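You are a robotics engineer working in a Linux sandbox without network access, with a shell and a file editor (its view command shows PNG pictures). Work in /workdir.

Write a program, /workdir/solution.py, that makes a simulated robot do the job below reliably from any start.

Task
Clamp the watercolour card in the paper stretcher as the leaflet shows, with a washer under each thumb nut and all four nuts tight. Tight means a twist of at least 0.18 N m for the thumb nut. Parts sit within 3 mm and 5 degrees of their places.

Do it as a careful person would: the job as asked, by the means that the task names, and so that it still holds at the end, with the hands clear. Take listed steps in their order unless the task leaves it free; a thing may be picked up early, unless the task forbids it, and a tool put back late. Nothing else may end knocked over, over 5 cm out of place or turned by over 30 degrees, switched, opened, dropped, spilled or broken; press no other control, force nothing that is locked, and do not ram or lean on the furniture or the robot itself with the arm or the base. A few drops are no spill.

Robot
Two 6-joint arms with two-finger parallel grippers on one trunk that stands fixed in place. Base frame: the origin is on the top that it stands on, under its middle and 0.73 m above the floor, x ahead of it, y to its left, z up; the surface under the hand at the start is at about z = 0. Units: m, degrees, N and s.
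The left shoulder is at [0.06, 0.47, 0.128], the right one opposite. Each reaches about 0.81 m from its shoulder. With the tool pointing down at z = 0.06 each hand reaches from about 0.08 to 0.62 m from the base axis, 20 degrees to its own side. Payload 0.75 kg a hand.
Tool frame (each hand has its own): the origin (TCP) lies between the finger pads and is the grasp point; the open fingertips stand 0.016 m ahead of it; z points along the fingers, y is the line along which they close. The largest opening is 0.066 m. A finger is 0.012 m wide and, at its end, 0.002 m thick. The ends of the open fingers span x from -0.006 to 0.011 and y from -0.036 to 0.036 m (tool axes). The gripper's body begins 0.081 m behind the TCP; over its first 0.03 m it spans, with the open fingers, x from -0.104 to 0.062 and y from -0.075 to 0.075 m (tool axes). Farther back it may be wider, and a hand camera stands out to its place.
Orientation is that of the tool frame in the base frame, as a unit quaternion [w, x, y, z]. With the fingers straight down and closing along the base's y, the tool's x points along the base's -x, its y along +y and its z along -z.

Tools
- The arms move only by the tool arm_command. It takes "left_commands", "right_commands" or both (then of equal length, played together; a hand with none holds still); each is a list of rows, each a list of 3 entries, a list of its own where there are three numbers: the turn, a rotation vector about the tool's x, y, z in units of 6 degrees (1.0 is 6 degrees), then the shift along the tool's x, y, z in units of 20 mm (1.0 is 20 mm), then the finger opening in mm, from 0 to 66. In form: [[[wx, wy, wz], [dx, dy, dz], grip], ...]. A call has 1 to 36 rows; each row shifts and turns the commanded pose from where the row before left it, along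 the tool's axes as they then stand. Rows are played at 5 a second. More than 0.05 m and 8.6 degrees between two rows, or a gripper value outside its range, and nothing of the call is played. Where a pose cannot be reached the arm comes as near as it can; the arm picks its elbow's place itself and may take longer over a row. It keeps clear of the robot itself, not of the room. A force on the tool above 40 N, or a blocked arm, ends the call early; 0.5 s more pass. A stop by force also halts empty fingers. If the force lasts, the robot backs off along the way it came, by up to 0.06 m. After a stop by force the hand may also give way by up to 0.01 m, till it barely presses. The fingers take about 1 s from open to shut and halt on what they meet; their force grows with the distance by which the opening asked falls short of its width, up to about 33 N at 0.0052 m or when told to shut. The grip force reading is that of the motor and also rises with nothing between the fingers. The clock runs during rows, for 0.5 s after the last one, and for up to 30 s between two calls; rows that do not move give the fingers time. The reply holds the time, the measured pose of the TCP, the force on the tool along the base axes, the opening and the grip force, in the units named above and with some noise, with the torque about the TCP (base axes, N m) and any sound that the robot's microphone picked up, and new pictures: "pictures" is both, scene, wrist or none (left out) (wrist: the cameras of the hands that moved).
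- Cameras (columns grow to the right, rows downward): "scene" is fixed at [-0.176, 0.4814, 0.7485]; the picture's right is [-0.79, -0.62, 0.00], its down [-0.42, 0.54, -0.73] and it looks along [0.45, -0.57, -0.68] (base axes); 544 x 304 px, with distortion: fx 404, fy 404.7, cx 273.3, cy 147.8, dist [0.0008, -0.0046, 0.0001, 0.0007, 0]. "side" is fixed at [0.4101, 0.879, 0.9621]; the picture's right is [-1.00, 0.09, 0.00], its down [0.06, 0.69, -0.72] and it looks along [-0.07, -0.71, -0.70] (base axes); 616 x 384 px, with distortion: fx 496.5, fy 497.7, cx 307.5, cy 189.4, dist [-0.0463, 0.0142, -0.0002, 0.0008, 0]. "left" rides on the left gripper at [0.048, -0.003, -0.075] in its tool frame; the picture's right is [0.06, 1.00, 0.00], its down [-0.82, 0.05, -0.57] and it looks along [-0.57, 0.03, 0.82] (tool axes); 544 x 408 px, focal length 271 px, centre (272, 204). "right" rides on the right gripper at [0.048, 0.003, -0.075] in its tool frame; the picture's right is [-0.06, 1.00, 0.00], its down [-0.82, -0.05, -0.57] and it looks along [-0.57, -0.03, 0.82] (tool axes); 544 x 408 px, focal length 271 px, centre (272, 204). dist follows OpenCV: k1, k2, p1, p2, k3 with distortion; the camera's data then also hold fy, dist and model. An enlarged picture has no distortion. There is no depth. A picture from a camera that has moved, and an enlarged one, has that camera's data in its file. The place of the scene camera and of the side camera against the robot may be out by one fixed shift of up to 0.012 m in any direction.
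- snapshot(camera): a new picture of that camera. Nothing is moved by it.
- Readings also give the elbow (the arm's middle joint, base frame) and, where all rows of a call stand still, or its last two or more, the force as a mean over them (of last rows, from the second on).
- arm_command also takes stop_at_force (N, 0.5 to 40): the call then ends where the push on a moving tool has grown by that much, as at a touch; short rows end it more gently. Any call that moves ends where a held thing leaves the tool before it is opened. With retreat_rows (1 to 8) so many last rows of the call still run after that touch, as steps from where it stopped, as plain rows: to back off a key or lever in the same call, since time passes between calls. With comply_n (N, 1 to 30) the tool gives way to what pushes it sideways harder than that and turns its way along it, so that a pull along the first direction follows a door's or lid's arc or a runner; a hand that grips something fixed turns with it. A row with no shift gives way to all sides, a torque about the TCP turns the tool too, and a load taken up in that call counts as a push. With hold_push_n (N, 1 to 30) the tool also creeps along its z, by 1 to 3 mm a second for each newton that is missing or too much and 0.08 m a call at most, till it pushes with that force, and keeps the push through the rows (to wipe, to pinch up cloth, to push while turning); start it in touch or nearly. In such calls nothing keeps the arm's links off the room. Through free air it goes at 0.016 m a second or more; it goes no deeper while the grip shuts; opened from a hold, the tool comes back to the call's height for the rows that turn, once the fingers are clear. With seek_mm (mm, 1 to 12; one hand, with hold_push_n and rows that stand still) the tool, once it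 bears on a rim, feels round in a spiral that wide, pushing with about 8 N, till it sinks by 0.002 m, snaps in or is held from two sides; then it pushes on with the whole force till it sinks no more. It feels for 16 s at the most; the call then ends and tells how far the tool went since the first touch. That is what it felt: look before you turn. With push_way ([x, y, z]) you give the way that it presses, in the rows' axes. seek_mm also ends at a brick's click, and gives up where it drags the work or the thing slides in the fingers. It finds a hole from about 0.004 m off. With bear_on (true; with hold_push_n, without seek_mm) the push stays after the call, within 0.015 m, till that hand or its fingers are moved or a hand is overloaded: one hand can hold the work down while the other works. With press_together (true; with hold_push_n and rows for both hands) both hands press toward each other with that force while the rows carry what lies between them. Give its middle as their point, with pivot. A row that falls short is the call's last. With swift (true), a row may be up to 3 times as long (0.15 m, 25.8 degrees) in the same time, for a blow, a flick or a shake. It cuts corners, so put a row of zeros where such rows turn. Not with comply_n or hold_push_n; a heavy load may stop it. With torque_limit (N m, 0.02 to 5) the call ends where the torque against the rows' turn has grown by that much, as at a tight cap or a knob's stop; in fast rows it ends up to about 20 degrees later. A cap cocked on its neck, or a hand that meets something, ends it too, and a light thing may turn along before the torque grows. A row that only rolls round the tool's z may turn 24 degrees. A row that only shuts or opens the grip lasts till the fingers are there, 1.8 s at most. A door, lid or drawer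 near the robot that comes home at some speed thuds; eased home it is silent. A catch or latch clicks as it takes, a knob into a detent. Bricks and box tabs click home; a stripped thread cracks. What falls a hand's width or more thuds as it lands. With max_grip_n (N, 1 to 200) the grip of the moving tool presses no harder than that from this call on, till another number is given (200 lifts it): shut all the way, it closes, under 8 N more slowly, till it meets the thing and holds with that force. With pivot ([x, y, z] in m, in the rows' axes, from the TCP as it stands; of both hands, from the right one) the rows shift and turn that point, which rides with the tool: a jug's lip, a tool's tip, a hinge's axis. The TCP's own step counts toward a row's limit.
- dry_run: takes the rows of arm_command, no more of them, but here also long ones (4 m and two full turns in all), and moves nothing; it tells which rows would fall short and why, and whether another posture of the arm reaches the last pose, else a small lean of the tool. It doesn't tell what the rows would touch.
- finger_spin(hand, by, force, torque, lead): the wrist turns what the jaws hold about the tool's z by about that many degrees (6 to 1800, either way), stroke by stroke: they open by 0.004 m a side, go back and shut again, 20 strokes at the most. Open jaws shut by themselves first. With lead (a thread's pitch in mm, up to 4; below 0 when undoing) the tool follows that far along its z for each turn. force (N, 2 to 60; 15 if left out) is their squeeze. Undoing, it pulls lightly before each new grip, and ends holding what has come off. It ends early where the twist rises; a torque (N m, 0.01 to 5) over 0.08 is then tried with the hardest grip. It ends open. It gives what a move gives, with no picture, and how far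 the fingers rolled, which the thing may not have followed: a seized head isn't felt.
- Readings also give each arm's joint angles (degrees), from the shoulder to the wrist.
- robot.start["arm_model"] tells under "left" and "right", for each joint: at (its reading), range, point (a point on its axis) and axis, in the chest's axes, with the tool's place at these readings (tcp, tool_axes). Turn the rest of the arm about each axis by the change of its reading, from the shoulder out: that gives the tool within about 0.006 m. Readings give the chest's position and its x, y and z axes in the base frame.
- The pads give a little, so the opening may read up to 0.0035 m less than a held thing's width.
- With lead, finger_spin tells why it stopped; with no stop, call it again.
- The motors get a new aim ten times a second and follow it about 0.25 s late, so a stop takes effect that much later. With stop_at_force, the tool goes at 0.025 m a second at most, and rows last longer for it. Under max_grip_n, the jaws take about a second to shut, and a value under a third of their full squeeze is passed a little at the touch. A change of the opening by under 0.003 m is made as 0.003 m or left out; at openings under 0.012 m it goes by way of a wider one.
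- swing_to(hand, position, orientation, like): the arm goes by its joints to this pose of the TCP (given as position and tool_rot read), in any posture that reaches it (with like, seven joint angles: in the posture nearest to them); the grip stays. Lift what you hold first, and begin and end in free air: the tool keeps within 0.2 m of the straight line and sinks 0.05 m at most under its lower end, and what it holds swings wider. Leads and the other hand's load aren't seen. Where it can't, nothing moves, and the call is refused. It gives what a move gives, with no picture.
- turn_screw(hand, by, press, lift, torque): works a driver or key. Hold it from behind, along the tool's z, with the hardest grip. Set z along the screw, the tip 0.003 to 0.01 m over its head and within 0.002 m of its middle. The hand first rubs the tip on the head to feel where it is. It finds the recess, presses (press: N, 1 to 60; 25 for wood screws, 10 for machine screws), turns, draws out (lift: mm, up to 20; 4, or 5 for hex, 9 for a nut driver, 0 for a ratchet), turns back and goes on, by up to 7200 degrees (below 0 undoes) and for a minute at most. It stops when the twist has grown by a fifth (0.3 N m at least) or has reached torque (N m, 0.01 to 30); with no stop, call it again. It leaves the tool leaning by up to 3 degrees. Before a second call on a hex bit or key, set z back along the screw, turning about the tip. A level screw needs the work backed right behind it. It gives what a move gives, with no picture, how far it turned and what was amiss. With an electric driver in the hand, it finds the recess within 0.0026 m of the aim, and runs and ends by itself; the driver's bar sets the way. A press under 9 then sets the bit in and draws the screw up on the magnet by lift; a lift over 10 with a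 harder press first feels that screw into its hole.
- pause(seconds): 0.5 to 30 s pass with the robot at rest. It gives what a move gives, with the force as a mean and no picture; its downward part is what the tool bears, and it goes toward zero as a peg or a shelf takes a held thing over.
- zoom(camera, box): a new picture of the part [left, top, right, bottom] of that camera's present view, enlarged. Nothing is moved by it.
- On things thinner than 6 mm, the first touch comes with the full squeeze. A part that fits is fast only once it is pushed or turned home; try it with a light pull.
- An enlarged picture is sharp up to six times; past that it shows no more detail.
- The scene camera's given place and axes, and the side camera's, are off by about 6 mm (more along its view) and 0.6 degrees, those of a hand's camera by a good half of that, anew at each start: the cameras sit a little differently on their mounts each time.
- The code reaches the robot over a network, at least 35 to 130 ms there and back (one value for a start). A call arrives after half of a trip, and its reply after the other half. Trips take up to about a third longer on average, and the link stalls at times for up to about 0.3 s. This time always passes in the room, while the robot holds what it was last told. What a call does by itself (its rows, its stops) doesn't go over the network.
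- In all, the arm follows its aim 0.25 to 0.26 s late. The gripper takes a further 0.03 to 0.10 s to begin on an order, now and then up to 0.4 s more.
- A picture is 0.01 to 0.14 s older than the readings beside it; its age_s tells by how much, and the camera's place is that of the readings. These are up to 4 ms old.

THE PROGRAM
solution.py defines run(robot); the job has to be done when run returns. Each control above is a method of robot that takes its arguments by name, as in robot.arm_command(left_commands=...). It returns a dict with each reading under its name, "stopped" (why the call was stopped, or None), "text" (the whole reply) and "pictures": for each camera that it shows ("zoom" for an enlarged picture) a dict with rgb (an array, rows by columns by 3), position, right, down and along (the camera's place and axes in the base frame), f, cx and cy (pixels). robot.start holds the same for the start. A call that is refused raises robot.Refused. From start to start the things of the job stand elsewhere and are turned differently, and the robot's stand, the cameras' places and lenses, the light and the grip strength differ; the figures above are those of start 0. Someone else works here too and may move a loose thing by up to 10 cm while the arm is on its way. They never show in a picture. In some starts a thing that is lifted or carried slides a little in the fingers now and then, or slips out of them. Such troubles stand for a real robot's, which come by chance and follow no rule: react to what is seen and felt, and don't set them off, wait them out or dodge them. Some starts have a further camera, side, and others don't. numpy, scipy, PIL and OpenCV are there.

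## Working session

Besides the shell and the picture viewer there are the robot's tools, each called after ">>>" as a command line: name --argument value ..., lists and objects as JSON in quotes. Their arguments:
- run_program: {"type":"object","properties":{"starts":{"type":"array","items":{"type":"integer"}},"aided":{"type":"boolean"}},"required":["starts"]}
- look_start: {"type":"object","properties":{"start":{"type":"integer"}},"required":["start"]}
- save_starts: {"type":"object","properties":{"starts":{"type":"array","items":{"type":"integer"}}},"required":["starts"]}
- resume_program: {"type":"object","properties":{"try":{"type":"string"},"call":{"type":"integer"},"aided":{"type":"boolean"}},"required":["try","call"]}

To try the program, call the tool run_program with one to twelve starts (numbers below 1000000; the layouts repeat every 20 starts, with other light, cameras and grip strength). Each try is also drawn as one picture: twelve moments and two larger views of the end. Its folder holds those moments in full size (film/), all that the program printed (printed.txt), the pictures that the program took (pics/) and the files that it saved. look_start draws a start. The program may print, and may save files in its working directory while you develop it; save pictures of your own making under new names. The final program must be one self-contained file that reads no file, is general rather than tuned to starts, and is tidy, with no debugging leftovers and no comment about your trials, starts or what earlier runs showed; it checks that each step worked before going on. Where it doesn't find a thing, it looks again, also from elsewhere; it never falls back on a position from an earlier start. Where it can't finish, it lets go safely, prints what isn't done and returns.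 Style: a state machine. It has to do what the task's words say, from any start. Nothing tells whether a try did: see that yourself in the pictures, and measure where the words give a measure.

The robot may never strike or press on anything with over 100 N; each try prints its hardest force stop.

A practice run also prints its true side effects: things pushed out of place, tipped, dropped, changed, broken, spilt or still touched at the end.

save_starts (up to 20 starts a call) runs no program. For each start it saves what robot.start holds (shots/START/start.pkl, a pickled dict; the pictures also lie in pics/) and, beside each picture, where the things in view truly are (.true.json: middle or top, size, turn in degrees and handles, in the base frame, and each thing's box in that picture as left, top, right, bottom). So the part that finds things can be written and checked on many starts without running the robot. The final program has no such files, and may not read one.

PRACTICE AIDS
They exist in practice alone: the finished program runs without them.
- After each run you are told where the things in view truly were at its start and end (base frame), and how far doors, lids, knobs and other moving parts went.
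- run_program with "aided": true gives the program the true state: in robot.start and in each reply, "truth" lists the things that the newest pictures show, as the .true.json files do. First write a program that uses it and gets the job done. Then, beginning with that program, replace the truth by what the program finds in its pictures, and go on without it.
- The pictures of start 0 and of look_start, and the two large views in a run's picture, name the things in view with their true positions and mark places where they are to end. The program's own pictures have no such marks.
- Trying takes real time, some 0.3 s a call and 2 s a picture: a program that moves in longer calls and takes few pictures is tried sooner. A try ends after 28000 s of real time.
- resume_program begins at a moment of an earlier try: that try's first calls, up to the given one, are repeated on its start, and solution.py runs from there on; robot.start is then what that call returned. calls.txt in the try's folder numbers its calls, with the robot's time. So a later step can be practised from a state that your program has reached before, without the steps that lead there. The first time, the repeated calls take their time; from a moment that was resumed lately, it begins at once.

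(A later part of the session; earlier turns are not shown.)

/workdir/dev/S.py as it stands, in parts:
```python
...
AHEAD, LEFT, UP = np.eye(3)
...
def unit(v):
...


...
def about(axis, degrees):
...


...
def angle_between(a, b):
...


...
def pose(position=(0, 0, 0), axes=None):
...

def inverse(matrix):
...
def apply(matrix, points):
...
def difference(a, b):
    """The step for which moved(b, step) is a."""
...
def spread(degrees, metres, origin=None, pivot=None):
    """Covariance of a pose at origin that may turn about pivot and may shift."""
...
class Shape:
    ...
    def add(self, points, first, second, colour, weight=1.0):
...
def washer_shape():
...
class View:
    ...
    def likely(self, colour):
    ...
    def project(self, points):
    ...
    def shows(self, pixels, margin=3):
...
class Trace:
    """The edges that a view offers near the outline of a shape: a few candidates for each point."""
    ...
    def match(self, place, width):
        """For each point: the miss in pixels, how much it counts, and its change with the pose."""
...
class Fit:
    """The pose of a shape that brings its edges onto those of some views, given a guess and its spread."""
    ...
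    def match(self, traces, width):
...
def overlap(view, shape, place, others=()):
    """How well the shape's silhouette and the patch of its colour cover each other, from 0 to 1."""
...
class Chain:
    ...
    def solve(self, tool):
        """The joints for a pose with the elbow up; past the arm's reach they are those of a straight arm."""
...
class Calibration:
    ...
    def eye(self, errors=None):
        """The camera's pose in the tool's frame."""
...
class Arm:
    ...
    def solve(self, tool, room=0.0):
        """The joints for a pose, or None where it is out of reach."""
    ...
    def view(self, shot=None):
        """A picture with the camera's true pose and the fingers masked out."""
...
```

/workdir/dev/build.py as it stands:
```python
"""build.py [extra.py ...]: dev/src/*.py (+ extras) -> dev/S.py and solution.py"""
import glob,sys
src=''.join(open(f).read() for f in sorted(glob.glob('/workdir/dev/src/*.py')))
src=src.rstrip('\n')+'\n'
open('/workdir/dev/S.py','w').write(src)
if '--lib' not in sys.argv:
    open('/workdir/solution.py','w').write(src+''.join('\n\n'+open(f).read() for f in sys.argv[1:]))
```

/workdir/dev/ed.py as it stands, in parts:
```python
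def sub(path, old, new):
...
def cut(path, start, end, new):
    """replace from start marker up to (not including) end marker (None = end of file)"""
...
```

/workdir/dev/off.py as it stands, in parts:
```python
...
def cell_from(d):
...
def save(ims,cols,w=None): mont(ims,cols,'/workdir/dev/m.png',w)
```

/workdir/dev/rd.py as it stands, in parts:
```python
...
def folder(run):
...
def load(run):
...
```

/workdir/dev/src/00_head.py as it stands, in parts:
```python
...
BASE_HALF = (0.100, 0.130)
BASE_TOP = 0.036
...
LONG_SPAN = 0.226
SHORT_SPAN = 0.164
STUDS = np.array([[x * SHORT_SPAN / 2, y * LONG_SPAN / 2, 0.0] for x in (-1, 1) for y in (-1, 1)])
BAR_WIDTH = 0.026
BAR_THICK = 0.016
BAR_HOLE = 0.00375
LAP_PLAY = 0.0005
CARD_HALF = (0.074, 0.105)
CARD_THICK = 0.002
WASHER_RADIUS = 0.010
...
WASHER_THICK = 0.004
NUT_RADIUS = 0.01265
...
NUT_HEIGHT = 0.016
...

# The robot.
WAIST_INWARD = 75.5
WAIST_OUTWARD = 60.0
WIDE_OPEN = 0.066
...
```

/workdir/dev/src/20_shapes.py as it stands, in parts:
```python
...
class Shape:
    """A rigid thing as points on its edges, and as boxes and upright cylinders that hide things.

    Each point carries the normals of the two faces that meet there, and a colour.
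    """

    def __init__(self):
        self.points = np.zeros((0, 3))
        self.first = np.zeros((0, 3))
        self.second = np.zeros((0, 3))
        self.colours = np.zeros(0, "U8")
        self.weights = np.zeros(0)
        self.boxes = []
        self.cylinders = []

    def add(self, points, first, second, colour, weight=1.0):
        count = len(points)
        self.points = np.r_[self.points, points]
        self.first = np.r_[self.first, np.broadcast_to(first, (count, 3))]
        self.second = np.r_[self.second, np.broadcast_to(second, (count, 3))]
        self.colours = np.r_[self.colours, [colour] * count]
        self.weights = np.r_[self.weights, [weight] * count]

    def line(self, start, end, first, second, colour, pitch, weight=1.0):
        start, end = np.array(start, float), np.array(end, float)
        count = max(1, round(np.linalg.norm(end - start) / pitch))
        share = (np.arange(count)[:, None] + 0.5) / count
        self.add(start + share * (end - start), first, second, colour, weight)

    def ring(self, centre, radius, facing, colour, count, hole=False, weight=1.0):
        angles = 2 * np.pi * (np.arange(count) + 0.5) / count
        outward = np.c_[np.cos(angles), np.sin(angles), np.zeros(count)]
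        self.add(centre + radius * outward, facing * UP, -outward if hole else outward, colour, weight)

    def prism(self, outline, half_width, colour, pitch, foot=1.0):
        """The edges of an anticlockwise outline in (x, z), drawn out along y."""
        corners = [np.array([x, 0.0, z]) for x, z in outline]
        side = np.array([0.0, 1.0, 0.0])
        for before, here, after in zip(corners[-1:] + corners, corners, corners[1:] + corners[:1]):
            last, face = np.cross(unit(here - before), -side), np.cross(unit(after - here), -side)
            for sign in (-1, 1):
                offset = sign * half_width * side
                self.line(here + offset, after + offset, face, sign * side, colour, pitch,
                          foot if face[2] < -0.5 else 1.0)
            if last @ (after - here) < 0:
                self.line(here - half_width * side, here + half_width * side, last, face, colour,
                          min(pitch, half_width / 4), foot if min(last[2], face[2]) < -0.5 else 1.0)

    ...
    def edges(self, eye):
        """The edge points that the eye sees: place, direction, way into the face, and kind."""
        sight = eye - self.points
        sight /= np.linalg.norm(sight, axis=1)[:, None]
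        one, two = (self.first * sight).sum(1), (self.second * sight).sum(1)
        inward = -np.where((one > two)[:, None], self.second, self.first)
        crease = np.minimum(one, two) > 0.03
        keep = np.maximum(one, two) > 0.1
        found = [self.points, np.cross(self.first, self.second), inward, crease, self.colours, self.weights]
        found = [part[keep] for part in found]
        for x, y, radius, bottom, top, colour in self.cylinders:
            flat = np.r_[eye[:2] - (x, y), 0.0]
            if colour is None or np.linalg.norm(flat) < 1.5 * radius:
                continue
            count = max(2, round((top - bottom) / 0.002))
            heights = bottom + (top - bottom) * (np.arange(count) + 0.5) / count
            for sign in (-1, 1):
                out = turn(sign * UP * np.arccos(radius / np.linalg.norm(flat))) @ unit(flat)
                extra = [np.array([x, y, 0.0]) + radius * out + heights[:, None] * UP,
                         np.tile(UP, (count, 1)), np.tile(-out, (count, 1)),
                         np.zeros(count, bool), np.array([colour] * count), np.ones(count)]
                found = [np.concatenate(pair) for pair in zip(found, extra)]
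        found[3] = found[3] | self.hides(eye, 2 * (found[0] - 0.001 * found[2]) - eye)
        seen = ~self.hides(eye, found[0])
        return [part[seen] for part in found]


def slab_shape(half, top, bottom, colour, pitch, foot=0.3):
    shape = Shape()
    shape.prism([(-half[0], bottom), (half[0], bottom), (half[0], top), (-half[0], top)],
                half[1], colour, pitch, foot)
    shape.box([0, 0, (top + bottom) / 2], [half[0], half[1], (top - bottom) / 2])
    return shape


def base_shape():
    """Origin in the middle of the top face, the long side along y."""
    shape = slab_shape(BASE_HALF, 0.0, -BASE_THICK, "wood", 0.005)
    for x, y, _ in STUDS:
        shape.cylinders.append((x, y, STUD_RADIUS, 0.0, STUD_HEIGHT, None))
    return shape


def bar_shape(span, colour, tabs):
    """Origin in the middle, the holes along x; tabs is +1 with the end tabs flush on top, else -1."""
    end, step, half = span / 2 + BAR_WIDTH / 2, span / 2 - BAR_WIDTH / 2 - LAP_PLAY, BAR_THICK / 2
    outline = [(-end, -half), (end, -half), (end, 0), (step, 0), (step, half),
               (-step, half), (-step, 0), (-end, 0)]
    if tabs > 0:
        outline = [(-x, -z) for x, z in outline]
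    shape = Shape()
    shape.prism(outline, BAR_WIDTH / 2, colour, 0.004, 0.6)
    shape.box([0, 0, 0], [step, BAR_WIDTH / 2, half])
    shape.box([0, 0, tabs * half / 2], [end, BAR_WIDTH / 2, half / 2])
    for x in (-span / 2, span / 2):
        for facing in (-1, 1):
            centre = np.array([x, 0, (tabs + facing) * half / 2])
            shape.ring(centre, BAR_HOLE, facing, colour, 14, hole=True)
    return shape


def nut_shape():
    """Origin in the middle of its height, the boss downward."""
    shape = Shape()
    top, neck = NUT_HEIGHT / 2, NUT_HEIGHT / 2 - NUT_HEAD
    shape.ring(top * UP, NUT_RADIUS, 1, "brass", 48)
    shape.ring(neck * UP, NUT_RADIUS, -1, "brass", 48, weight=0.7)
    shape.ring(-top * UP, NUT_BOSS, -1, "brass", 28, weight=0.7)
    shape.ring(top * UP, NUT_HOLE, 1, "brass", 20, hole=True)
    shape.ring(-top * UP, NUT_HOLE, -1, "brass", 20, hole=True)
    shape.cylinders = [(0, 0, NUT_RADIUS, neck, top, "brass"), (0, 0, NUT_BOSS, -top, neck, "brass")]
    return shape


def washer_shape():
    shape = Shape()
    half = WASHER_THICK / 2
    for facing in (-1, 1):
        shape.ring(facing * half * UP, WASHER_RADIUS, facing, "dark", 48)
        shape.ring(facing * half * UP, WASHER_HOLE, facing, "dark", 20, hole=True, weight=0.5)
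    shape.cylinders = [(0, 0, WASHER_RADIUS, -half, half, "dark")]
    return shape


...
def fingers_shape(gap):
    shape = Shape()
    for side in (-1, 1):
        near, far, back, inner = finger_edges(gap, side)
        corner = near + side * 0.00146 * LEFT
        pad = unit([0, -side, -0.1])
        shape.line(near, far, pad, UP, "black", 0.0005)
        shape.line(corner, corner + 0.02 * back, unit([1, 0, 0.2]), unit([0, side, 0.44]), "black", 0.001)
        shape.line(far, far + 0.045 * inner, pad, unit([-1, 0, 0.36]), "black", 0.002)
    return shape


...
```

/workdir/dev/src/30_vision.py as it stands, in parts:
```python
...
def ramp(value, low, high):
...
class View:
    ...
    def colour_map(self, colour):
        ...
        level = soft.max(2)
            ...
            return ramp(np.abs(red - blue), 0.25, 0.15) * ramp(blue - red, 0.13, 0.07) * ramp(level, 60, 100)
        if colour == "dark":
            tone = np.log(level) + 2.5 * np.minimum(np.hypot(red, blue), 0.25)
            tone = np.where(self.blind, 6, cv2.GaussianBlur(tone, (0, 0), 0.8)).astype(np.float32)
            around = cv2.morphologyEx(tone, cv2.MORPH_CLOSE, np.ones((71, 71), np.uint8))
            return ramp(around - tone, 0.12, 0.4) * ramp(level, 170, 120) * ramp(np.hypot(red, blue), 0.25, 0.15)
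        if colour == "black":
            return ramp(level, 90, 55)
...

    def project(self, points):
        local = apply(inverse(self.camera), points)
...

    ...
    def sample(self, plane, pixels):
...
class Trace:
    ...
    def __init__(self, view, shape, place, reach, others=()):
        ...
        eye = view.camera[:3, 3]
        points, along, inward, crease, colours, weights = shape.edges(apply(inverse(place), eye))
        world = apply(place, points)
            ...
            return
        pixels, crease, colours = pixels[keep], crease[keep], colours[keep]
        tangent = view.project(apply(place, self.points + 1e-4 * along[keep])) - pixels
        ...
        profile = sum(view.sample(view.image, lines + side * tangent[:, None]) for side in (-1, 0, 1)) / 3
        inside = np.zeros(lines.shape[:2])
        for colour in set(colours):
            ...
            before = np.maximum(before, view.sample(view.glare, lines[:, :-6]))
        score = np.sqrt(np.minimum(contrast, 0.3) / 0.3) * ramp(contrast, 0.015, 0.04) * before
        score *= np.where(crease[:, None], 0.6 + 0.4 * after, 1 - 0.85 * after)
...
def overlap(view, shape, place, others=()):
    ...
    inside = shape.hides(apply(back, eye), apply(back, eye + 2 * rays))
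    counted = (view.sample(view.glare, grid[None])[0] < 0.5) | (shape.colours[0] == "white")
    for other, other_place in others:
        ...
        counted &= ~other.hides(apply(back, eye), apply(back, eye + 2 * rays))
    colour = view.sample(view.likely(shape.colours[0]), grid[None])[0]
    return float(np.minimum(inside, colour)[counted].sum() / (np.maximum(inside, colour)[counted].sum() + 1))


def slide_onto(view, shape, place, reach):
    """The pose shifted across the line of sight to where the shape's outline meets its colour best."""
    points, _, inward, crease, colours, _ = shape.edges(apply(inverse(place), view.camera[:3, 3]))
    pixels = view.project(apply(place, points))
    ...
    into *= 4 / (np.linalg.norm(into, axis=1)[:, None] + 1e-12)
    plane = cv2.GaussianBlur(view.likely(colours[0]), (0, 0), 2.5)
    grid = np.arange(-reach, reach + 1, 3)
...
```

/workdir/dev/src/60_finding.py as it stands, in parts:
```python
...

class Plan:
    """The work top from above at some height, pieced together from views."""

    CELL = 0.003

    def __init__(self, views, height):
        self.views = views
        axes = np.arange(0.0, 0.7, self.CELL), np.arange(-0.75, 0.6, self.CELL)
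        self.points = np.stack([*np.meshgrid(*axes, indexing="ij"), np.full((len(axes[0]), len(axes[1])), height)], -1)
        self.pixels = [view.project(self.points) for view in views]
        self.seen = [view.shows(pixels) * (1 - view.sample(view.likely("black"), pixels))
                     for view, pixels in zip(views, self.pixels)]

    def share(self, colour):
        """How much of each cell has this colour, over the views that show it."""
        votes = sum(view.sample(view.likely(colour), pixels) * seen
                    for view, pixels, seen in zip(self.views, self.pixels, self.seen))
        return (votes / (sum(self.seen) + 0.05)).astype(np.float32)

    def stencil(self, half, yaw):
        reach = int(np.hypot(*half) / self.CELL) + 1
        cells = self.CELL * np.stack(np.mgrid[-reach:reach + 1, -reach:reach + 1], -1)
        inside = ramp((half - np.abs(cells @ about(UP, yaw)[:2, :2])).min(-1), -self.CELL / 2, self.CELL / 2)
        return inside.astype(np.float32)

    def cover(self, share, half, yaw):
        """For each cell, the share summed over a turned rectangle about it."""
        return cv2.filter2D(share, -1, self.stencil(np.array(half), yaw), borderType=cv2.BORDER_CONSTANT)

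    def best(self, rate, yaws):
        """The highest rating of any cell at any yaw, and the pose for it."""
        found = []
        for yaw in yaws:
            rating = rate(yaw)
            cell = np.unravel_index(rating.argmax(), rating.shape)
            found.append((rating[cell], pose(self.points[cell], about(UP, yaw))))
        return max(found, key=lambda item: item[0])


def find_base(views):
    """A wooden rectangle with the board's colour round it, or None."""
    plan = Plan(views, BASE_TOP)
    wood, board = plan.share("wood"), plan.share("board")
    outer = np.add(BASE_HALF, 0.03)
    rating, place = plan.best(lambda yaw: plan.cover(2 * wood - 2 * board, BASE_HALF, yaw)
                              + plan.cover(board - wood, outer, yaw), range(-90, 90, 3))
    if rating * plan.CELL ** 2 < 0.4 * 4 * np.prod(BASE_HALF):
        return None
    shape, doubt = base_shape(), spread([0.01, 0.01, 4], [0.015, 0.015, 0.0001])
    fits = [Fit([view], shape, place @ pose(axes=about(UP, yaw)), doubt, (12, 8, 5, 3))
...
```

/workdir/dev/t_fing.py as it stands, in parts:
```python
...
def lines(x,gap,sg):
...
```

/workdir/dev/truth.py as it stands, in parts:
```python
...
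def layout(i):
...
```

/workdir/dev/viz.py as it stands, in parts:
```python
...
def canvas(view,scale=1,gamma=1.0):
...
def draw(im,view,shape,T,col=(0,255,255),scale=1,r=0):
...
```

```bash
cd /workdir/dev; cat > t.py <<'EOF'
from off import *
ims=[];w=washer_shape()
for run in ('012_start11','012_start15','012_start16','012_start1'):
    d=pickle.load(open(folder(run)+'/data.pkl','rb'));cell=cell_from(d)
    for tag,h,s,t in d['data']:
        if tag!='washer':continue
        v=getattr(cell,h).view(s)
        for dy in (0,-0.057):
            P=d['W']@pose(np.add(t['centre'],(0,dy,0)));f=Fit([v],w,P,spread(1,[0.005,0.005,0.0005]),(8,5,3,3))
            print(mm(difference(f.place,P)),f.support,overlap(v,w,f.place))
            k=5;im=canvas(v,k,0.6);draw(im,v,w,f.place,(0,255,255),k,1);u=tuple(map(float,(v.project(P[:3,3])+.5)*k))
            m=cv2.resize(cv2.cvtColor((255*v.likely('dark')).astype(np.uint8),8),None,fx=k,fy=k)
            ims.append(np.vstack([cv2.getRectSubPix(im,(300,300),u),cv2.getRectSubPix(m,(300,300),u)[::2]]))
save(ims,4)
EOF
python3 t.py
```

```text
[-0.95 -0.48  0.   -2.49 -0.21  0.28] 0.6790307571683784 0.5178115367889404
[ 0.2   0.17 -0.   -2.23 -0.97 -0.12] 0.6650175800574466 0.39821064472198486
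[-1.01 -0.59 -0.   -0.4   0.84  0.38] 0.6411770313401175 0.510431170463562
[ 0.24  0.09  0.   -0.07  0.29 -0.07] 0.6589778172717792 0.39920151233673096
[-0.77 -0.47 -0.   -0.31  0.61  0.2 ] 0.6835382668254776 0.5755310654640198
[ 0.19  0.06  0.   -0.17  0.48 -0.12] 0.6483549432506562 0.3946610391139984
[-0.75 -0.29 -0.    0.36  0.75  0.17] 0.5895231337147455 0.5094960927963257
[ 0.19  0.11 -0.    0.81  0.07 -0.09] 0.6409523943328451 0.4076813757419586
```

View /workdir/dev/m.png

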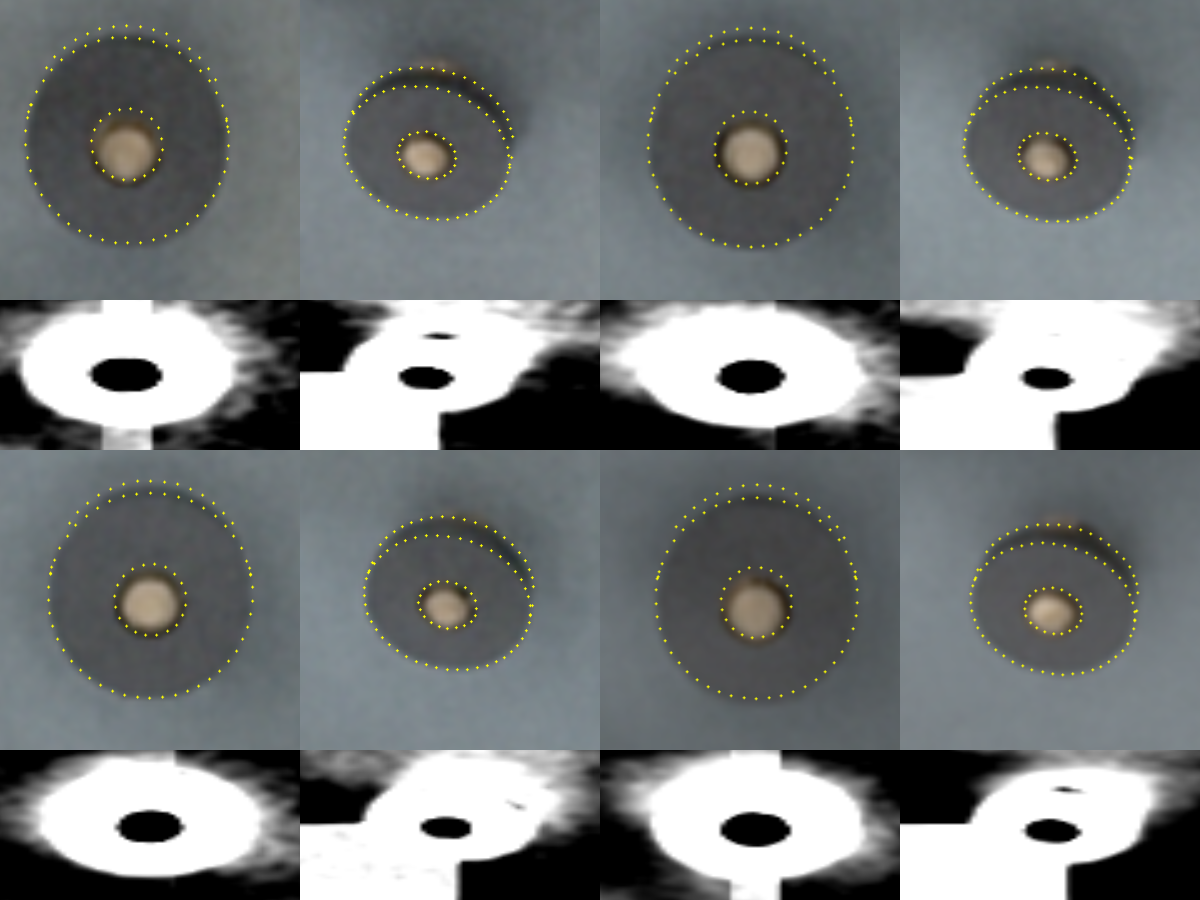

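```bash
cd /workdir/dev; python3 - <<'EOF'
from ed import *
cut('30_vision.py','        if colour == "dark":','        if colour == "black":','''        if colour == "dark":
            return ramp(np.log(level) + 2.5 * np.minimum(np.hypot(red, blue), 0.25), 5.6, 3.0)
''')
sub('30_vision.py','''    def project(self, points):''','''    def sides(self, colour, lines):
        """Along lines of pixels: how likely the colour is just before and just after each of them."""
        inside = self.sample(self.likely(colour), lines)
        before, after = (inside[:, :-6] + inside[:, 1:-5]) / 2, (inside[:, 5:-1] + inside[:, 6:]) / 2
        if colour == "dark":
            return ramp(before, 0.15, 0.3), ramp(before - after, 0.06, 0.01)
        if colour == "brass":
            return np.maximum(before, self.sample(self.glare, lines[:, :-6])), after
        return before, after

    def project(self, points):''')
cut('30_vision.py','        inside = np.zeros(lines.shape[:2])','        score = np.sqrt(','''        before, after = view.sides(shape.colour, lines)
        contrast = (np.linalg.norm(profile[:, 4:-2] - profile[:, 2:-4], axis=2)
                    / (np.linalg.norm(profile[:, 3:-3], axis=2) + 40))
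        light = profile ** GAMMA
        slope = np.linalg.norm(light[:, 4:-2] - light[:, 2:-4], axis=2)
''')
sub('30_vision.py','points, along, inward, crease, colours, weights = shape','points, along, inward, crease, weights = shape')
sub('30_vision.py','pixels, crease, colours = pixels[keep], crease[keep], colours[keep]','pixels, crease = pixels[keep], crease[keep]')
sub('30_vision.py','points, _, inward, crease, colours, _ = shape','points, _, inward, crease, _ = shape')
sub('30_vision.py','view.likely(colours[0])','view.likely(shape.colour)')
sub('30_vision.py','(shape.colours[0] == "white")','(shape.colour == "white")')
sub('30_vision.py','view.likely(shape.colours[0])','view.likely(shape.colour)')
sub('00_head.py','# The robot.\n','# The robot.\nGAMMA = 1.0\n')
import re
p='/workdir/dev/src/20_shapes.py';s=open(p).read()
s=s.replace('''    Each point carries the normals of the two faces that meet there, and a colour.
    """

    def __init__(self):
''','''    Each point carries the normals of the two faces that meet there.
    """

    def __init__(self, colour):
        self.colour = colour
''')
s=s.replace('        self.colours = np.zeros(0, "U8")\n','').replace('        self.colours = np.r_[self.colours, [colour] * count]\n','')
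s=s.replace('def add(self, points, first, second, colour, weight=1.0)','def add(self, points, first, second, weight)')
s=s.replace('first, second, colour, pitch, weight=1.0','first, second, pitch, weight=1.0').replace('first, second, colour, weight)','first, second, weight)')
s=s.replace('facing, colour, count, hole','facing, count, hole').replace('else outward, colour, weight','else outward, weight')
s=s.replace('half_width, colour, pitch, foot','half_width, pitch, foot').replace('sign * side, colour, pitch,','sign * side, pitch,').replace('last, face, colour,\n','last, face,\n')
s=s.replace('crease, self.colours, self.weights','crease, self.weights').replace('top, colour in self.cylinders','top, outlined in self.cylinders').replace('if colour is None or','if not outlined or')
s=s.replace('np.zeros(count, bool), np.array([colour] * count), np.ones(count)','np.zeros(count, bool), np.ones(count)')
s=s.replace('''    shape = Shape()
    shape.prism([(-half[0], bottom), (half[0], bottom), (half[0], top), (-half[0], top)],
                half[1], colour, pitch, foot)''','''    shape = Shape(colour)
    shape.prism([(-half[0], bottom), (half[0], bottom), (half[0], top), (-half[0], top)], half[1], pitch, foot)''')
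s=s.replace('STUD_HEIGHT, None)','STUD_HEIGHT, False)').replace('''    shape = Shape()
    shape.prism(outline, BAR_WIDTH / 2, colour, 0.004, 0.6)''','''    shape = Shape(colour)
    shape.prism(outline, BAR_WIDTH / 2, 0.004, 0.6)''').replace('facing, colour, 14','facing, 14')
s=s.replace('''    shape = Shape()
    top, neck''','''    shape = Shape("brass")
    top, neck''').replace(', "brass", ',', ').replace(', "brass")',', True)').replace('''    shape = Shape()
    half = W''','''    shape = Shape("dark")
    half = W''').replace(', "dark", ',', ').replace('half, "dark")','half, True)').replace('''    shape = Shape()
    for side''','''    shape = Shape("black")
    for side''').replace(', "black", ',', ')
open(p,'w').write(s)
EOF
python3 build.py --lib; cat > t.py <<'EOF'
from off import *
SH={'washer':washer_shape(),'watercolour card':slab_shape(CARD_HALF,.001,-.001,'white',.004),'long clamp bar':bar_shape(LONG_SPAN,'green',-1),'short clamp bar':bar_shape(SHORT_SPAN,'red',1),'thumb nut':nut_shape()}
V=[]
for run in ('012_start11','012_start15','012_start16','012_start1'):
    d=pickle.load(open(folder(run)+'/data.pkl','rb'));cell=cell_from(d);W=d['W']
    V+=[(tag,getattr(cell,h).view(s),W@pose(t['centre'],about(UP,t['yaw']+(90 if 'card' in tag else 0)))) for tag,h,s,t in d['data'] if tag in SH and not t['tilt'] and not(run=='012_start11' and h=='left')]
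for g in (1.0,1.3,1.6,2.2):
    S.GAMMA=g;R={}
    for tag,v,P in V:
        f=Fit([v],SH[tag],P,spread(3,0.005),(8,5,3,3));R.setdefault(tag,[]).append(np.r_[1000*(f.place-P)[2,3],angle_between(f.place[:3,2],UP),f.support])
    print(g,*['%s %s+-%s'%(k[:5],np.mean(r,0),np.std(r,0)[:1]) for k,r in R.items()],sep='\n   ')
EOF
python3 t.py
```

```text
1.0
   short [1.1  0.32 1.  ]+-[0.89]
   long  [-2.41  1.11  0.9 ]+-[0.52]
   thumb [0.18 0.92 0.9 ]+-[0.57]
   water [0.26 0.14 0.98]+-[0.43]
   washe [-0.37  0.77  0.79]+-[0.36]
1.3
   short [0.04 0.24 1.  ]+-[0.69]
   long  [-2.67  1.32  0.9 ]+-[0.42]
   thumb [0.41 0.84 0.9 ]+-[0.38]
   water [0.13 0.14 0.98]+-[0.42]
   washe [-0.13  0.76  0.79]+-[0.33]
1.6
   short [-0.93  0.34  1.  ]+-[0.76]
   long  [-2.97  1.51  0.9 ]+-[0.4]
   thumb [0.56 0.78 0.89]+-[0.32]
   water [0.01 0.13 0.98]+-[0.41]
   washe [0.06 0.68 0.78]+-[0.39]
2.2
   short [-2.66  0.71  1.  ]+-[1.21]
   long  [-3.47  1.91  0.9 ]+-[0.47]
   thumb [0.72 0.79 0.89]+-[0.56]
   water [-0.22  0.13  0.98]+-[0.4]
   washe [0.55 0.79 0.78]+-[0.35]
```

```bash
cd /workdir/dev; sed -i 's/^GAMMA = 1.0/GAMMA = 1.35/' src/00_head.py; python3 build.py --lib; cat > t.py <<'EOF'
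from off import *
from scipy.optimize import minimize
V={}
for run in ('012_start11','012_start15','012_start16'):
    d=pickle.load(open(folder(run)+'/data.pkl','rb'));cell=cell_from(d);W=d['W']
    vs=[cell.right.view(s) for tag,h,s,t in d['data'] if h=='right']
    for tag,h,s,t in d['data']:
        if 'bar' in tag and not t['tilt']: V.setdefault(tag,[]).append((cell.right.view(s),vs,W@pose(t['centre'],about(UP,t['yaw']))))
ims=[]
for tag,sh in (('long clamp bar',bar_shape(LONG_SPAN,'green',-1)),('short clamp bar',bar_shape(SHORT_SPAN,'red',1))):
    G={}
    for v,vs,P in V[tag]:
        f=Fit(vs,sh,P,spread(0.1,[.002,.002,.0003]),(5,3,3))
        for u in vs:
            tr=Trace(u,sh,f.place,3)
            if not len(tr.points): continue
            m,w,sl=tr.match(f.place,1.5)
            for p,mi,wi,s in zip(tr.points,m,w,sl):
                ax=abs(p[0]);key=('end' if ax>sh.points[:,0].max()-1e-4 else 'step' if abs(ax-sh.boxes[0][1][0])<1e-4 else 'side' if abs(abs(p[1])-0.013)<1e-4 else 'hole',round(p[2],3))
                n=s[3:]@f.place[:3,:3];n=n*(np.sign(p[0]),np.sign(p[1]),1)
                G.setdefault(key,[]).append((mi,wi,*n))
        if len(ims)<8 and 'long' in tag:
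          for e in (-1,1):
            c=v.project(apply(f.place,[e*0.105,0,0]))
            if v.shows(c,5):
              k=6;im=canvas(v,k,0.7);draw(im,v,sh,f.place,(0,255,255),k,1);ims.append(cv2.getRectSubPix(im,(400,400),tuple(map(float,c*k))))
    print(tag)
    for key,r in sorted(G.items()):
        r=np.array(r);A=r[:,2:]/1000*r[:,1:2]**.5
        print('  ',key,len(r),'trust %.2f'%r[:,1].mean(),'offset xyz mm',np.linalg.solve(A.T@A+.5*np.eye(3),A.T@(r[:,0]*r[:,1]**.5)))
save(ims[:4],4)
EOF
python3 t.py
```

```text
long clamp bar
   ('end', np.float64(-0.008)) 16 trust 0.37 offset xyz mm [ 0.76  0.   -0.13]
   ('end', np.float64(-0.006)) 53 trust 0.71 offset xyz mm [-0.12  0.2   0.  ]
   ('end', np.float64(-0.002)) 53 trust 0.66 offset xyz mm [ 0.23 -0.07 -0.  ]
   ('end', np.float64(0.0)) 439 trust 0.58 offset xyz mm [-0.17 -0.    0.29]
   ('hole', np.float64(0.0)) 833 trust 0.93 offset xyz mm [ 0.08 -0.28  0.06]
   ('side', np.float64(-0.008)) 2172 trust 0.44 offset xyz mm [0.   0.23 0.76]
   ('side', np.float64(0.0)) 764 trust 0.65 offset xyz mm [ 0.   -0.11 -0.07]
   ('side', np.float64(0.008)) 3632 trust 0.79 offset xyz mm [-0.   -0.18 -0.21]
   ('step', np.float64(0.002)) 69 trust 0.56 offset xyz mm [ 0.46 -0.64  0.  ]
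   ('step', np.float64(0.006)) 68 trust 0.56 offset xyz mm [ 0.07 -0.52 -0.  ]
   ('step', np.float64(0.008)) 478 trust 0.64 offset xyz mm [-0.04 -0.   -0.01]
short clamp bar
   ('end', np.float64(0.0)) 96 trust 0.47 offset xyz mm [-0.72  0.    0.26]
   ('end', np.float64(0.002)) 66 trust 0.70 offset xyz mm [-0.32 -0.07  0.  ]
   ('end', np.float64(0.006)) 65 trust 0.74 offset xyz mm [-0.19 -0.5  -0.  ]
   ('end', np.float64(0.008)) 603 trust 0.84 offset xyz mm [ 0.14 -0.   -0.17]
   ('hole', np.float64(0.008)) 1111 trust 0.93 offset xyz mm [ 0.07 -0.35  0.03]
   ('side', np.float64(-0.008)) 1069 trust 0.45 offset xyz mm [ 0.   -0.37  0.24]
   ('side', np.float64(0.0)) 364 trust 0.45 offset xyz mm [-0.   -0.5   0.09]
   ('side', np.float64(0.008)) 4257 trust 0.87 offset xyz mm [-0.   -0.02 -0.15]
   ('step', np.float64(-0.008)) 30 trust 0.30 offset xyz mm [-0.54 -0.    0.21]
   ('step', np.float64(-0.006)) 61 trust 0.59 offset xyz mm [-0.14 -0.25 -0.  ]
   ('step', np.float64(-0.002)) 61 trust 0.68 offset xyz mm [ 0.14 -0.29  0.  ]
```

View /workdir/dev/m.png

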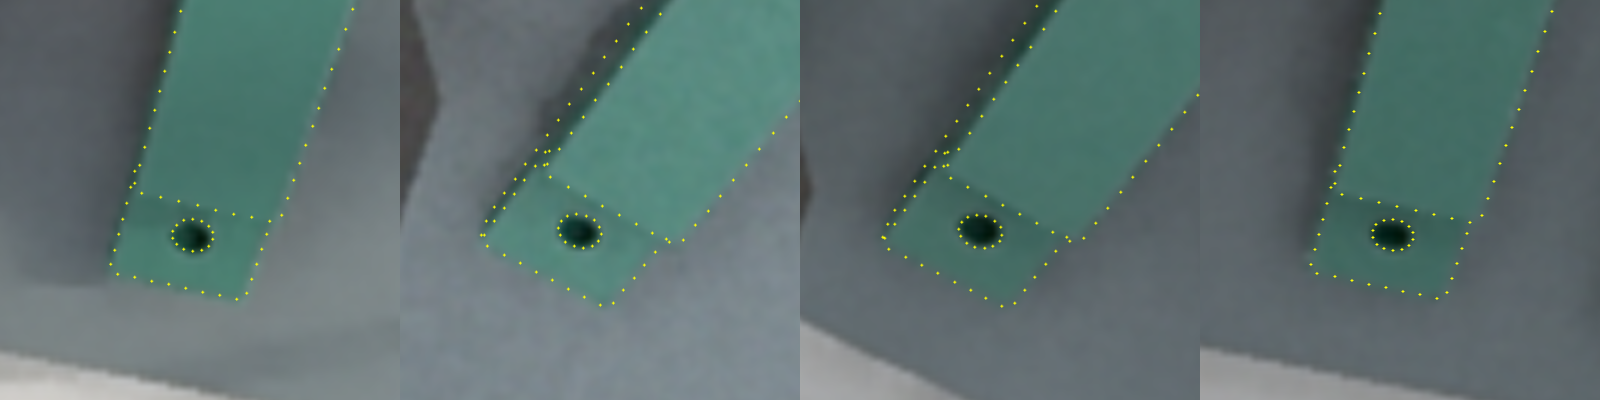

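```bash
cd /workdir/dev; python3 - <<'EOF'
from ed import *
sub('00_head.py','BAR_HOLE = 0.00375','BAR_HOLE = 0.0035\nBEVEL = 0.00012')
sub('20_shapes.py','shape.prism(outline, BAR_WIDTH / 2, 0.004, 0.6)','shape.prism(outline, BAR_WIDTH / 2 - BEVEL, 0.005, 0.4)')
open('src/58_parts.py','w').write('''# ---------------------------------------------------------------- the parts

class Kind:
    """A sort of part: its looks, its bulk, the ways it may lie and the places where it belongs."""

    def __init__(self, name, shape, half, radius, stances, seats, distance):
        self.name, self.shape, self.stances, self.seats, self.distance = name, shape, stances, seats, distance
        self.half, self.radius = np.array(half, float), radius
        self.size = self.half + (radius, radius, 0)
        if radius:
            rim = [about(UP, angle)[:, 0] * radius for angle in range(0, 360, 30)]
        else:
            rim = [(x, y, 0) for x in np.linspace(-half[0], half[0], 25) for y in (-half[1], half[1])]
            rim += [(x, y, 0) for x in (-half[0], half[0]) for y in np.arange(-half[1], half[1], 0.01)]
        self.cloud = np.array([np.add(point, z * UP) for point in rim for z in (-half[2], half[2])])

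    def solid(self, place):
        return solid(place, self.half, self.radius)


def tipped(tilts):
    """Axes that lean by each of the tilts, in so many directions."""
    return [about(UP, 360 * step / count) @ about(AHEAD, tilt) for tilt, count in tilts for step in range(count)]


BAR_STANCES = [about(LEFT, pitch) @ about(AHEAD, roll)
               for rolls, pitches in (((0, 180), (0, 11, -11)), ((33, -33, 147, -147, 90, -90), (0,)))
               for pitch in pitches for roll in rolls]
FRAME_MIDDLE = CARD_THICK + BAR_THICK / 2
FRAME_TOP = CARD_THICK + BAR_THICK

CARD = Kind("card", slab_shape(CARD_HALF, CARD_THICK / 2, -CARD_THICK / 2, "white", 0.005),
            (*CARD_HALF, CARD_THICK / 2), 0, [np.eye(3)], [pose(CARD_THICK / 2 * UP)], 0.26)
LONG_BAR = Kind("long bar", bar_shape(LONG_SPAN, "green", -1),
                ((LONG_SPAN + BAR_WIDTH) / 2, BAR_WIDTH / 2, BAR_THICK / 2), 0, BAR_STANCES,
                [pose((side * SHORT_SPAN / 2, 0, FRAME_MIDDLE), about(UP, 90)) for side in (1, -1)], 0.2)
SHORT_BAR = Kind("short bar", bar_shape(SHORT_SPAN, "red", 1),
                 ((SHORT_SPAN + BAR_WIDTH) / 2, BAR_WIDTH / 2, BAR_THICK / 2), 0, BAR_STANCES,
                 [pose((0, side * LONG_SPAN / 2, FRAME_MIDDLE)) for side in (1, -1)], 0.18)
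WASHER = Kind("washer", washer_shape(), (0, 0, WASHER_THICK / 2), WASHER_RADIUS, tipped([(0, 1), (25, 4)]),
              [pose(stud + (FRAME_TOP + WASHER_THICK / 2) * UP) for stud in STUDS], 0.135)
NUT = Kind("thumb nut", nut_shape(), (0, 0, NUT_HEIGHT / 2), NUT_RADIUS,
           tipped([(0, 1), (180, 1), (35, 8), (90, 12), (145, 6)]),
           [pose(stud + (FRAME_TOP + WASHER_THICK + NUT_HEIGHT / 2) * UP) for stud in STUDS], 0.14)
KINDS = (CARD, LONG_BAR, SHORT_BAR, WASHER, NUT)


''')
cut('60_finding.py','class Plan:','def find_base','''class Plan:
    """The work top from above at some height, pieced together from views."""

    CELL = 0.003

    def __init__(self, views, height, middle=(0.35, -0.07), reach=(0.35, 0.68)):
        self.views = views
        axes = [np.arange(at - far, at + far, self.CELL) for at, far in zip(middle, reach)]
        self.points = np.stack([*np.meshgrid(*axes, indexing="ij"), np.full((len(axes[0]), len(axes[1])), height)], -1)
        self.pixels = [view.project(self.points) for view in views]
        self.weights = []
        for view, pixels in zip(views, self.pixels):
            sight = view.camera[:3, 3] - self.points
            self.weights.append(view.shows(pixels) * (sight[..., 2] / np.linalg.norm(sight, axis=2)) ** 3)

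    def layers(self, colour):
        return [view.sample(view.likely(colour), pixels) for view, pixels in zip(self.views, self.pixels)]

    def blend(self, layers):
        votes = sum(layer * weight for layer, weight in zip(layers, self.weights))
        return (votes / (sum(self.weights) + 0.02)).astype(np.float32)

    def share(self, colour):
        """From -1 to 1: whether each cell has this colour; 0 where no view shows it."""
        return self.blend([2 * layer - 1 for layer in self.layers(colour)])

    def stencil(self, half, radius, yaw, border):
        """Weights for the mean over a turned and rounded rectangle, less that over a border round it."""
        reach = int((np.hypot(*half) + radius + 1.5 * border) / self.CELL) + 1
        cells = self.CELL * np.stack(np.mgrid[-reach:reach + 1, -reach:reach + 1], -1)
        past = np.abs(cells @ about(UP, yaw)[:2, :2]) - half
        away = np.linalg.norm(np.maximum(past, 0), axis=2) + np.minimum(past.max(2), 0) - radius
        inside = ramp(away, self.CELL / 2, -self.CELL / 2)
        around = ramp(away, border + self.CELL / 2, border - self.CELL / 2) - inside
        return (inside / inside.sum() - 0.5 * around / around.sum()).astype(np.float32)

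    def rate(self, share, half, radius, border):
        """For each cell, how well the outline fits there at the best yaw (1 at most), and that yaw."""
        yaws = np.arange(-90, 90, 180 if radius else 3)
        ratings = np.array([cv2.filter2D(share, -1, self.stencil(np.array(half), radius, yaw, border),
                                         borderType=cv2.BORDER_CONSTANT) for yaw in yaws])
        return ratings.max(0) / 1.5, yaws[ratings.argmax(0)]

    def dark_spots(self):
        """For each cell, by how much a washer there would be darker than all that lies round it."""
        layers = []
        for layer in self.layers("dark"):
            layer = cv2.GaussianBlur(layer, (0, 0), 0.5)
            steps = [np.roll(layer, np.round(2 * way[:2]).astype(int), (0, 1))
                     - np.roll(layer, np.round(4.7 * way[:2]).astype(int), (0, 1))
                     for way in (about(UP, angle)[:, 0] for angle in range(0, 360, 45))]
            layers.append(np.clip(np.sort(steps, 0)[1:3].mean(0) / 0.15, -0.3, 1))
        return self.blend(layers)


''')
cut('60_finding.py','    plan = Plan(views, BASE_TOP)','    shape, doubt =','''    plan = Plan(views, BASE_TOP)
    ratings, yaws = plan.rate((plan.share("wood") - plan.share("board")) / 2, BASE_HALF, 0, 0.03)
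    cell = np.unravel_index(ratings.argmax(), ratings.shape)
    if ratings[cell] < 0.3:
        return None
    place = pose(plan.points[cell], about(UP, yaws[cell]))
''')
open('src/60_finding.py','a').write('''def telling_views(kind, views, place, count=3):
    """Those few views that show a part best, and from the most different sides."""
    worth, sights = [], []
    for view in views:
        sight = place[:3, 3] - view.camera[:3, 3]
        shown = view.shows(view.project(apply(place, kind.cloud))).mean()
        worth.append(shown ** 2 * (sight @ view.camera[:3, 2] > 0) * np.sqrt(abs(unit(sight)[2])) / (sight @ sight))
        sights.append(sight)
    chosen = []
    while len(chosen) < count and max(worth) > 0.5:
        chosen.append(int(np.argmax(worth)))
        worth = [value * ramp(angle_between(sight, sights[chosen[-1]]), 0, 30) for value, sight in zip(worth, sights)]
    return [views[index] for index in chosen]


def rated_fit(kind, views, guess, covariance, reaches, others=()):
    """A fit with a rating from 0 to 1 for how well it explains the views."""
    fit = Fit(views, kind.shape, guess, covariance, reaches, others)
    fit.rating = fit.support
    if kind is not WASHER and views:
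        fit.rating = (fit.support + np.mean([overlap(view, kind.shape, fit.place, others) for view in views])) / 2
    return fit


def identify(kind, views, rough, others=()):
    """Tries the ways in which a part may lie about a rough place, and returns the best fit."""
    views = telling_views(kind, views, rough)
    doubt = spread(15 if kind.radius else 8, [0.006, 0.006, 0.008])
    reaches = (12, 7, 4) if kind.radius else (18, 10, 5)
    fits = []
    for stance in kind.stances:
        fits.append(rated_fit(kind, views, rough @ pose(axes=stance), doubt, reaches, others))
        if len(fits) == 2 and max(fit.rating for fit in fits) > 0.88:
            break
    best = sorted(fits, key=lambda fit: -fit.rating)[:3]
    return max((rated_fit(kind, views, fit.place, doubt, (5, 3, 3), others) for fit in best), key=lambda fit: fit.rating)


def search(kind, views, allowed, others=(), **window):
    """Fits of the things that look like this kind of part, the likeliest first."""
    plan = Plan(views, {CARD: 0.04, WASHER: 0.02}.get(kind, 0.021), **window)
    share, free = plan.share(kind.shape.colour), allowed(plan.points)
    for _ in range(3 * len(kind.seats)):
        if kind is WASHER:
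            ratings, yaws = plan.dark_spots(), np.zeros(share.shape)
        else:
            ratings, yaws = plan.rate(share, kind.half[:2], 0.85 * kind.radius, 0.02 if kind is CARD else 0.009)
        cell = np.unravel_index((ratings * free).argmax(), ratings.shape)
        if ratings[cell] * free[cell] < 0.15:
            return
        rough = pose(plan.points[cell], about(UP, yaws[cell]))
        fit = identify(kind, views, rough, others)
        fit.rough = ratings[cell]
        yield fit
        taken = (np.abs(apply(inverse(rough), plan.points)[..., :2]) < kind.size[:2] + 0.004).all(2)
        share[taken], free[taken] = 0, False


''')
EOF
python3 build.py --lib; cat > t_find.py <<'EOF'
from off import *
NAME={'card':'watercolour card','long bar':'long clamp bar','short bar':'short clamp bar','washer':'washer','thumb nut':'thumb nut'}
for run in sys.argv[1:]:
    d=pickle.load(open(folder(run)+'/data.pkl','rb'));cell=cell_from(d);W=d['W'];print(run)
    V=[getattr(cell,h).view(s) for tag,h,s,t in d['data'] if tag in('survey',)]
    def allowed(p):
        q=apply(inverse(cell.base),p);return (q[...,0]>-0.28)&(q[...,0]<0.19)&(q[...,1]>-0.58)&(q[...,1]<0.45)
    for kind in KINDS:
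        T=[t for t in truth.layout(d['K']) if t['name']==NAME[kind.name]];t0=time.time();out=[]
        for f in search(kind,V,allowed):
            p=apply(inverse(W),f.place[:3,3]);t=min(T,key=lambda t:np.linalg.norm(p-t['centre']));e=1000*np.linalg.norm(p-t['centre'])
            tilt=angle_between(f.place[:3,2],UP)
            out.append(('%.2f/%.2f '%(f.rough,f.rating))+('e%.1f t%d/%d'%(e,tilt,t['tilt']) if e<30 else 'X%s'%p[:2]))
        print('  ',kind.name,'%.1fs'%(time.time()-t0),' | '.join(out))
EOF
python3 t_find.py 012_start11 012_start15 012_start16 012_start1
```

```text
012_start11
   card 1.4s 0.77/0.61 e4.3 t0/0 | 0.51/0.50 X[0.12 0.08] | 0.50/0.62 X[ 0.07 -0.19]
   long bar 1.7s 0.85/0.93 e2.1 t10/179 | 0.78/0.91 e0.9 t1/0
   short bar 1.4s 0.82/0.94 e0.8 t1/0 | 0.74/0.90 e1.6 t32/31
   washer 2.1s 0.69/0.82 e3.9 t5/0 | 0.66/0.69 e3.9 t2/0 | 0.62/0.75 e3.1 t36/0 | 0.55/0.55 X[0.25 0.02] | 0.54/0.47 X[ 0.19 -0.29] | 0.52/0.51 X[ 0.14 -0.69] | 0.50/0.73 e4.1 t4/0 | 0.41/0.59 X[0.32 0.33] | 0.40/0.36 X[ 0.12 -0.51] | 0.40/0.45 X[ 0.38 -0.52] | 0.38/0.44 X[ 0.4  -0.52] | 0.38/0.76 X[0.19 0.18]
   thumb nut 1.0s 0.88/0.91 e6.1 t24/25 | 0.81/0.91 e1.0 t15/0 | 0.79/0.76 e9.3 t37/0 | 0.33/0.75 e5.1 t88/90 | 0.17/0.00 X[ 0.37 -0.31] | 0.16/0.00 X[ 0.11 -0.26] | 0.15/0.00 X[ 0.41 -0.3 ] | 0.15/0.00 X[0.09 0.22]
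012_start15
   card 1.5s 0.86/0.78 e0.4 t0/0 | 0.55/0.59 X[0.13 0.17] | 0.53/0.56 X[ 0.1  -0.19]
   long bar 1.7s 0.73/0.95 e1.3 t10/13 | 0.72/0.90 e0.6 t1/0
   short bar 1.8s 0.78/0.72 e1.1 t0/0 | 0.78/0.72 e1.2 t0/0
   washer 2.4s 0.97/0.93 e1.6 t24/0 | 0.78/0.48 X[ 0.4 -0.4] | 0.77/0.46 X[ 0.41 -0.4 ] | 0.77/0.47 X[ 0.38 -0.4 ] | 0.77/0.49 X[ 0.28 -0.4 ] | 0.72/0.45 X[ 0.31 -0.4 ] | 0.72/0.79 e0.5 t2/0 | 0.71/0.43 X[ 0.33 -0.4 ] | 0.70/0.42 X[ 0.34 -0.4 ] | 0.70/0.43 X[ 0.32 -0.4 ] | 0.70/0.41 X[ 0.36 -0.4 ] | 0.59/0.68 e2.3 t16/0
   thumb nut 1.4s 0.71/0.72 e0.5 t0/0 | 0.65/0.84 e1.7 t17/180 | 0.21/0.00 X[ 0.35 -0.16] | 0.20/0.00 X[0.38 0.38] | 0.16/0.00 X[0.1  0.05]
012_start16
   card 1.3s 0.86/0.78 e1.2 t0/0 | 0.58/0.57 X[0.13 0.17] | 0.54/0.60 X[ 0.1  -0.19]
   long bar 2.3s 0.79/0.78 e0.7 t0/0 | 0.76/0.74 e0.7 t1/0
   short bar 1.5s 0.81/0.95 e0.9 t0/0 | 0.77/0.93 e1.1 t1/0
   washer 2.2s 0.97/0.93 e2.7 t16/0 | 0.78/0.31 X[ 0.36 -0.19] | 0.73/0.86 e1.1 t3/0 | 0.71/0.85 e2.6 t19/0 | 0.65/0.82 e1.1 t2/0 | 0.53/0.29 X[ 0.44 -0.18] | 0.47/0.48 X[ 0.39 -0.2 ] | 0.43/0.43 X[ 0.33 -0.2 ] | 0.42/0.41 X[0.22 0.09] | 0.40/0.49 X[ 0.3 -0.2] | 0.38/0.38 X[0.39 0.08] | 0.38/0.48 X[ 0.26 -0.47]
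   thumb nut 0.9s 0.83/0.93 e1.0 t1/0 | 0.81/0.91 e0.5 t1/0 | 0.79/0.90 e0.6 t19/20 | 0.75/0.67 e9.4 t23/180
012_start1
   card 1.4s 0.84/0.77 e1.2 t0/0 | 0.55/0.50 X[ 0.1  -0.19] | 0.53/0.56 X[0.1  0.16]
   long bar 2.1s 0.72/0.91 e0.7 t0/0 | 0.69/0.89 e2.2 t35/34
   short bar 1.7s 0.79/0.87 e1.7 t1/0 | 0.79/0.90 e1.3 t0/0
   washer 2.5s 0.78/0.76 e1.3 t15/0 | 0.52/0.80 e1.4 t4/0 | 0.51/0.47 X[ 0.24 -0.43] | 0.45/0.83 e2.0 t6/0 | 0.45/0.42 X[ 0.26 -0.43] | 0.43/0.44 X[ 0.28 -0.42] | 0.41/0.61 X[ 0.39 -0.4 ] | 0.41/0.50 X[ 0.34 -0.41] | 0.40/0.41 X[ 0.12 -0.52] | 0.38/0.48 X[ 0.32 -0.41] | 0.37/0.65 X[ 0.37 -0.4 ] | 0.36/0.39 X[0.34 0.34]
   thumb nut 2.2s 0.78/0.86 e1.2 t0/0 | 0.34/0.72 e1.8 t88/90 | 0.22/0.75 e1.5 t90/90 | 0.18/0.00 X[ 0.37 -0.28] | 0.17/0.00 X[ 0.2  -0.66] | 0.17/0.76 e1.1 t0/0
```

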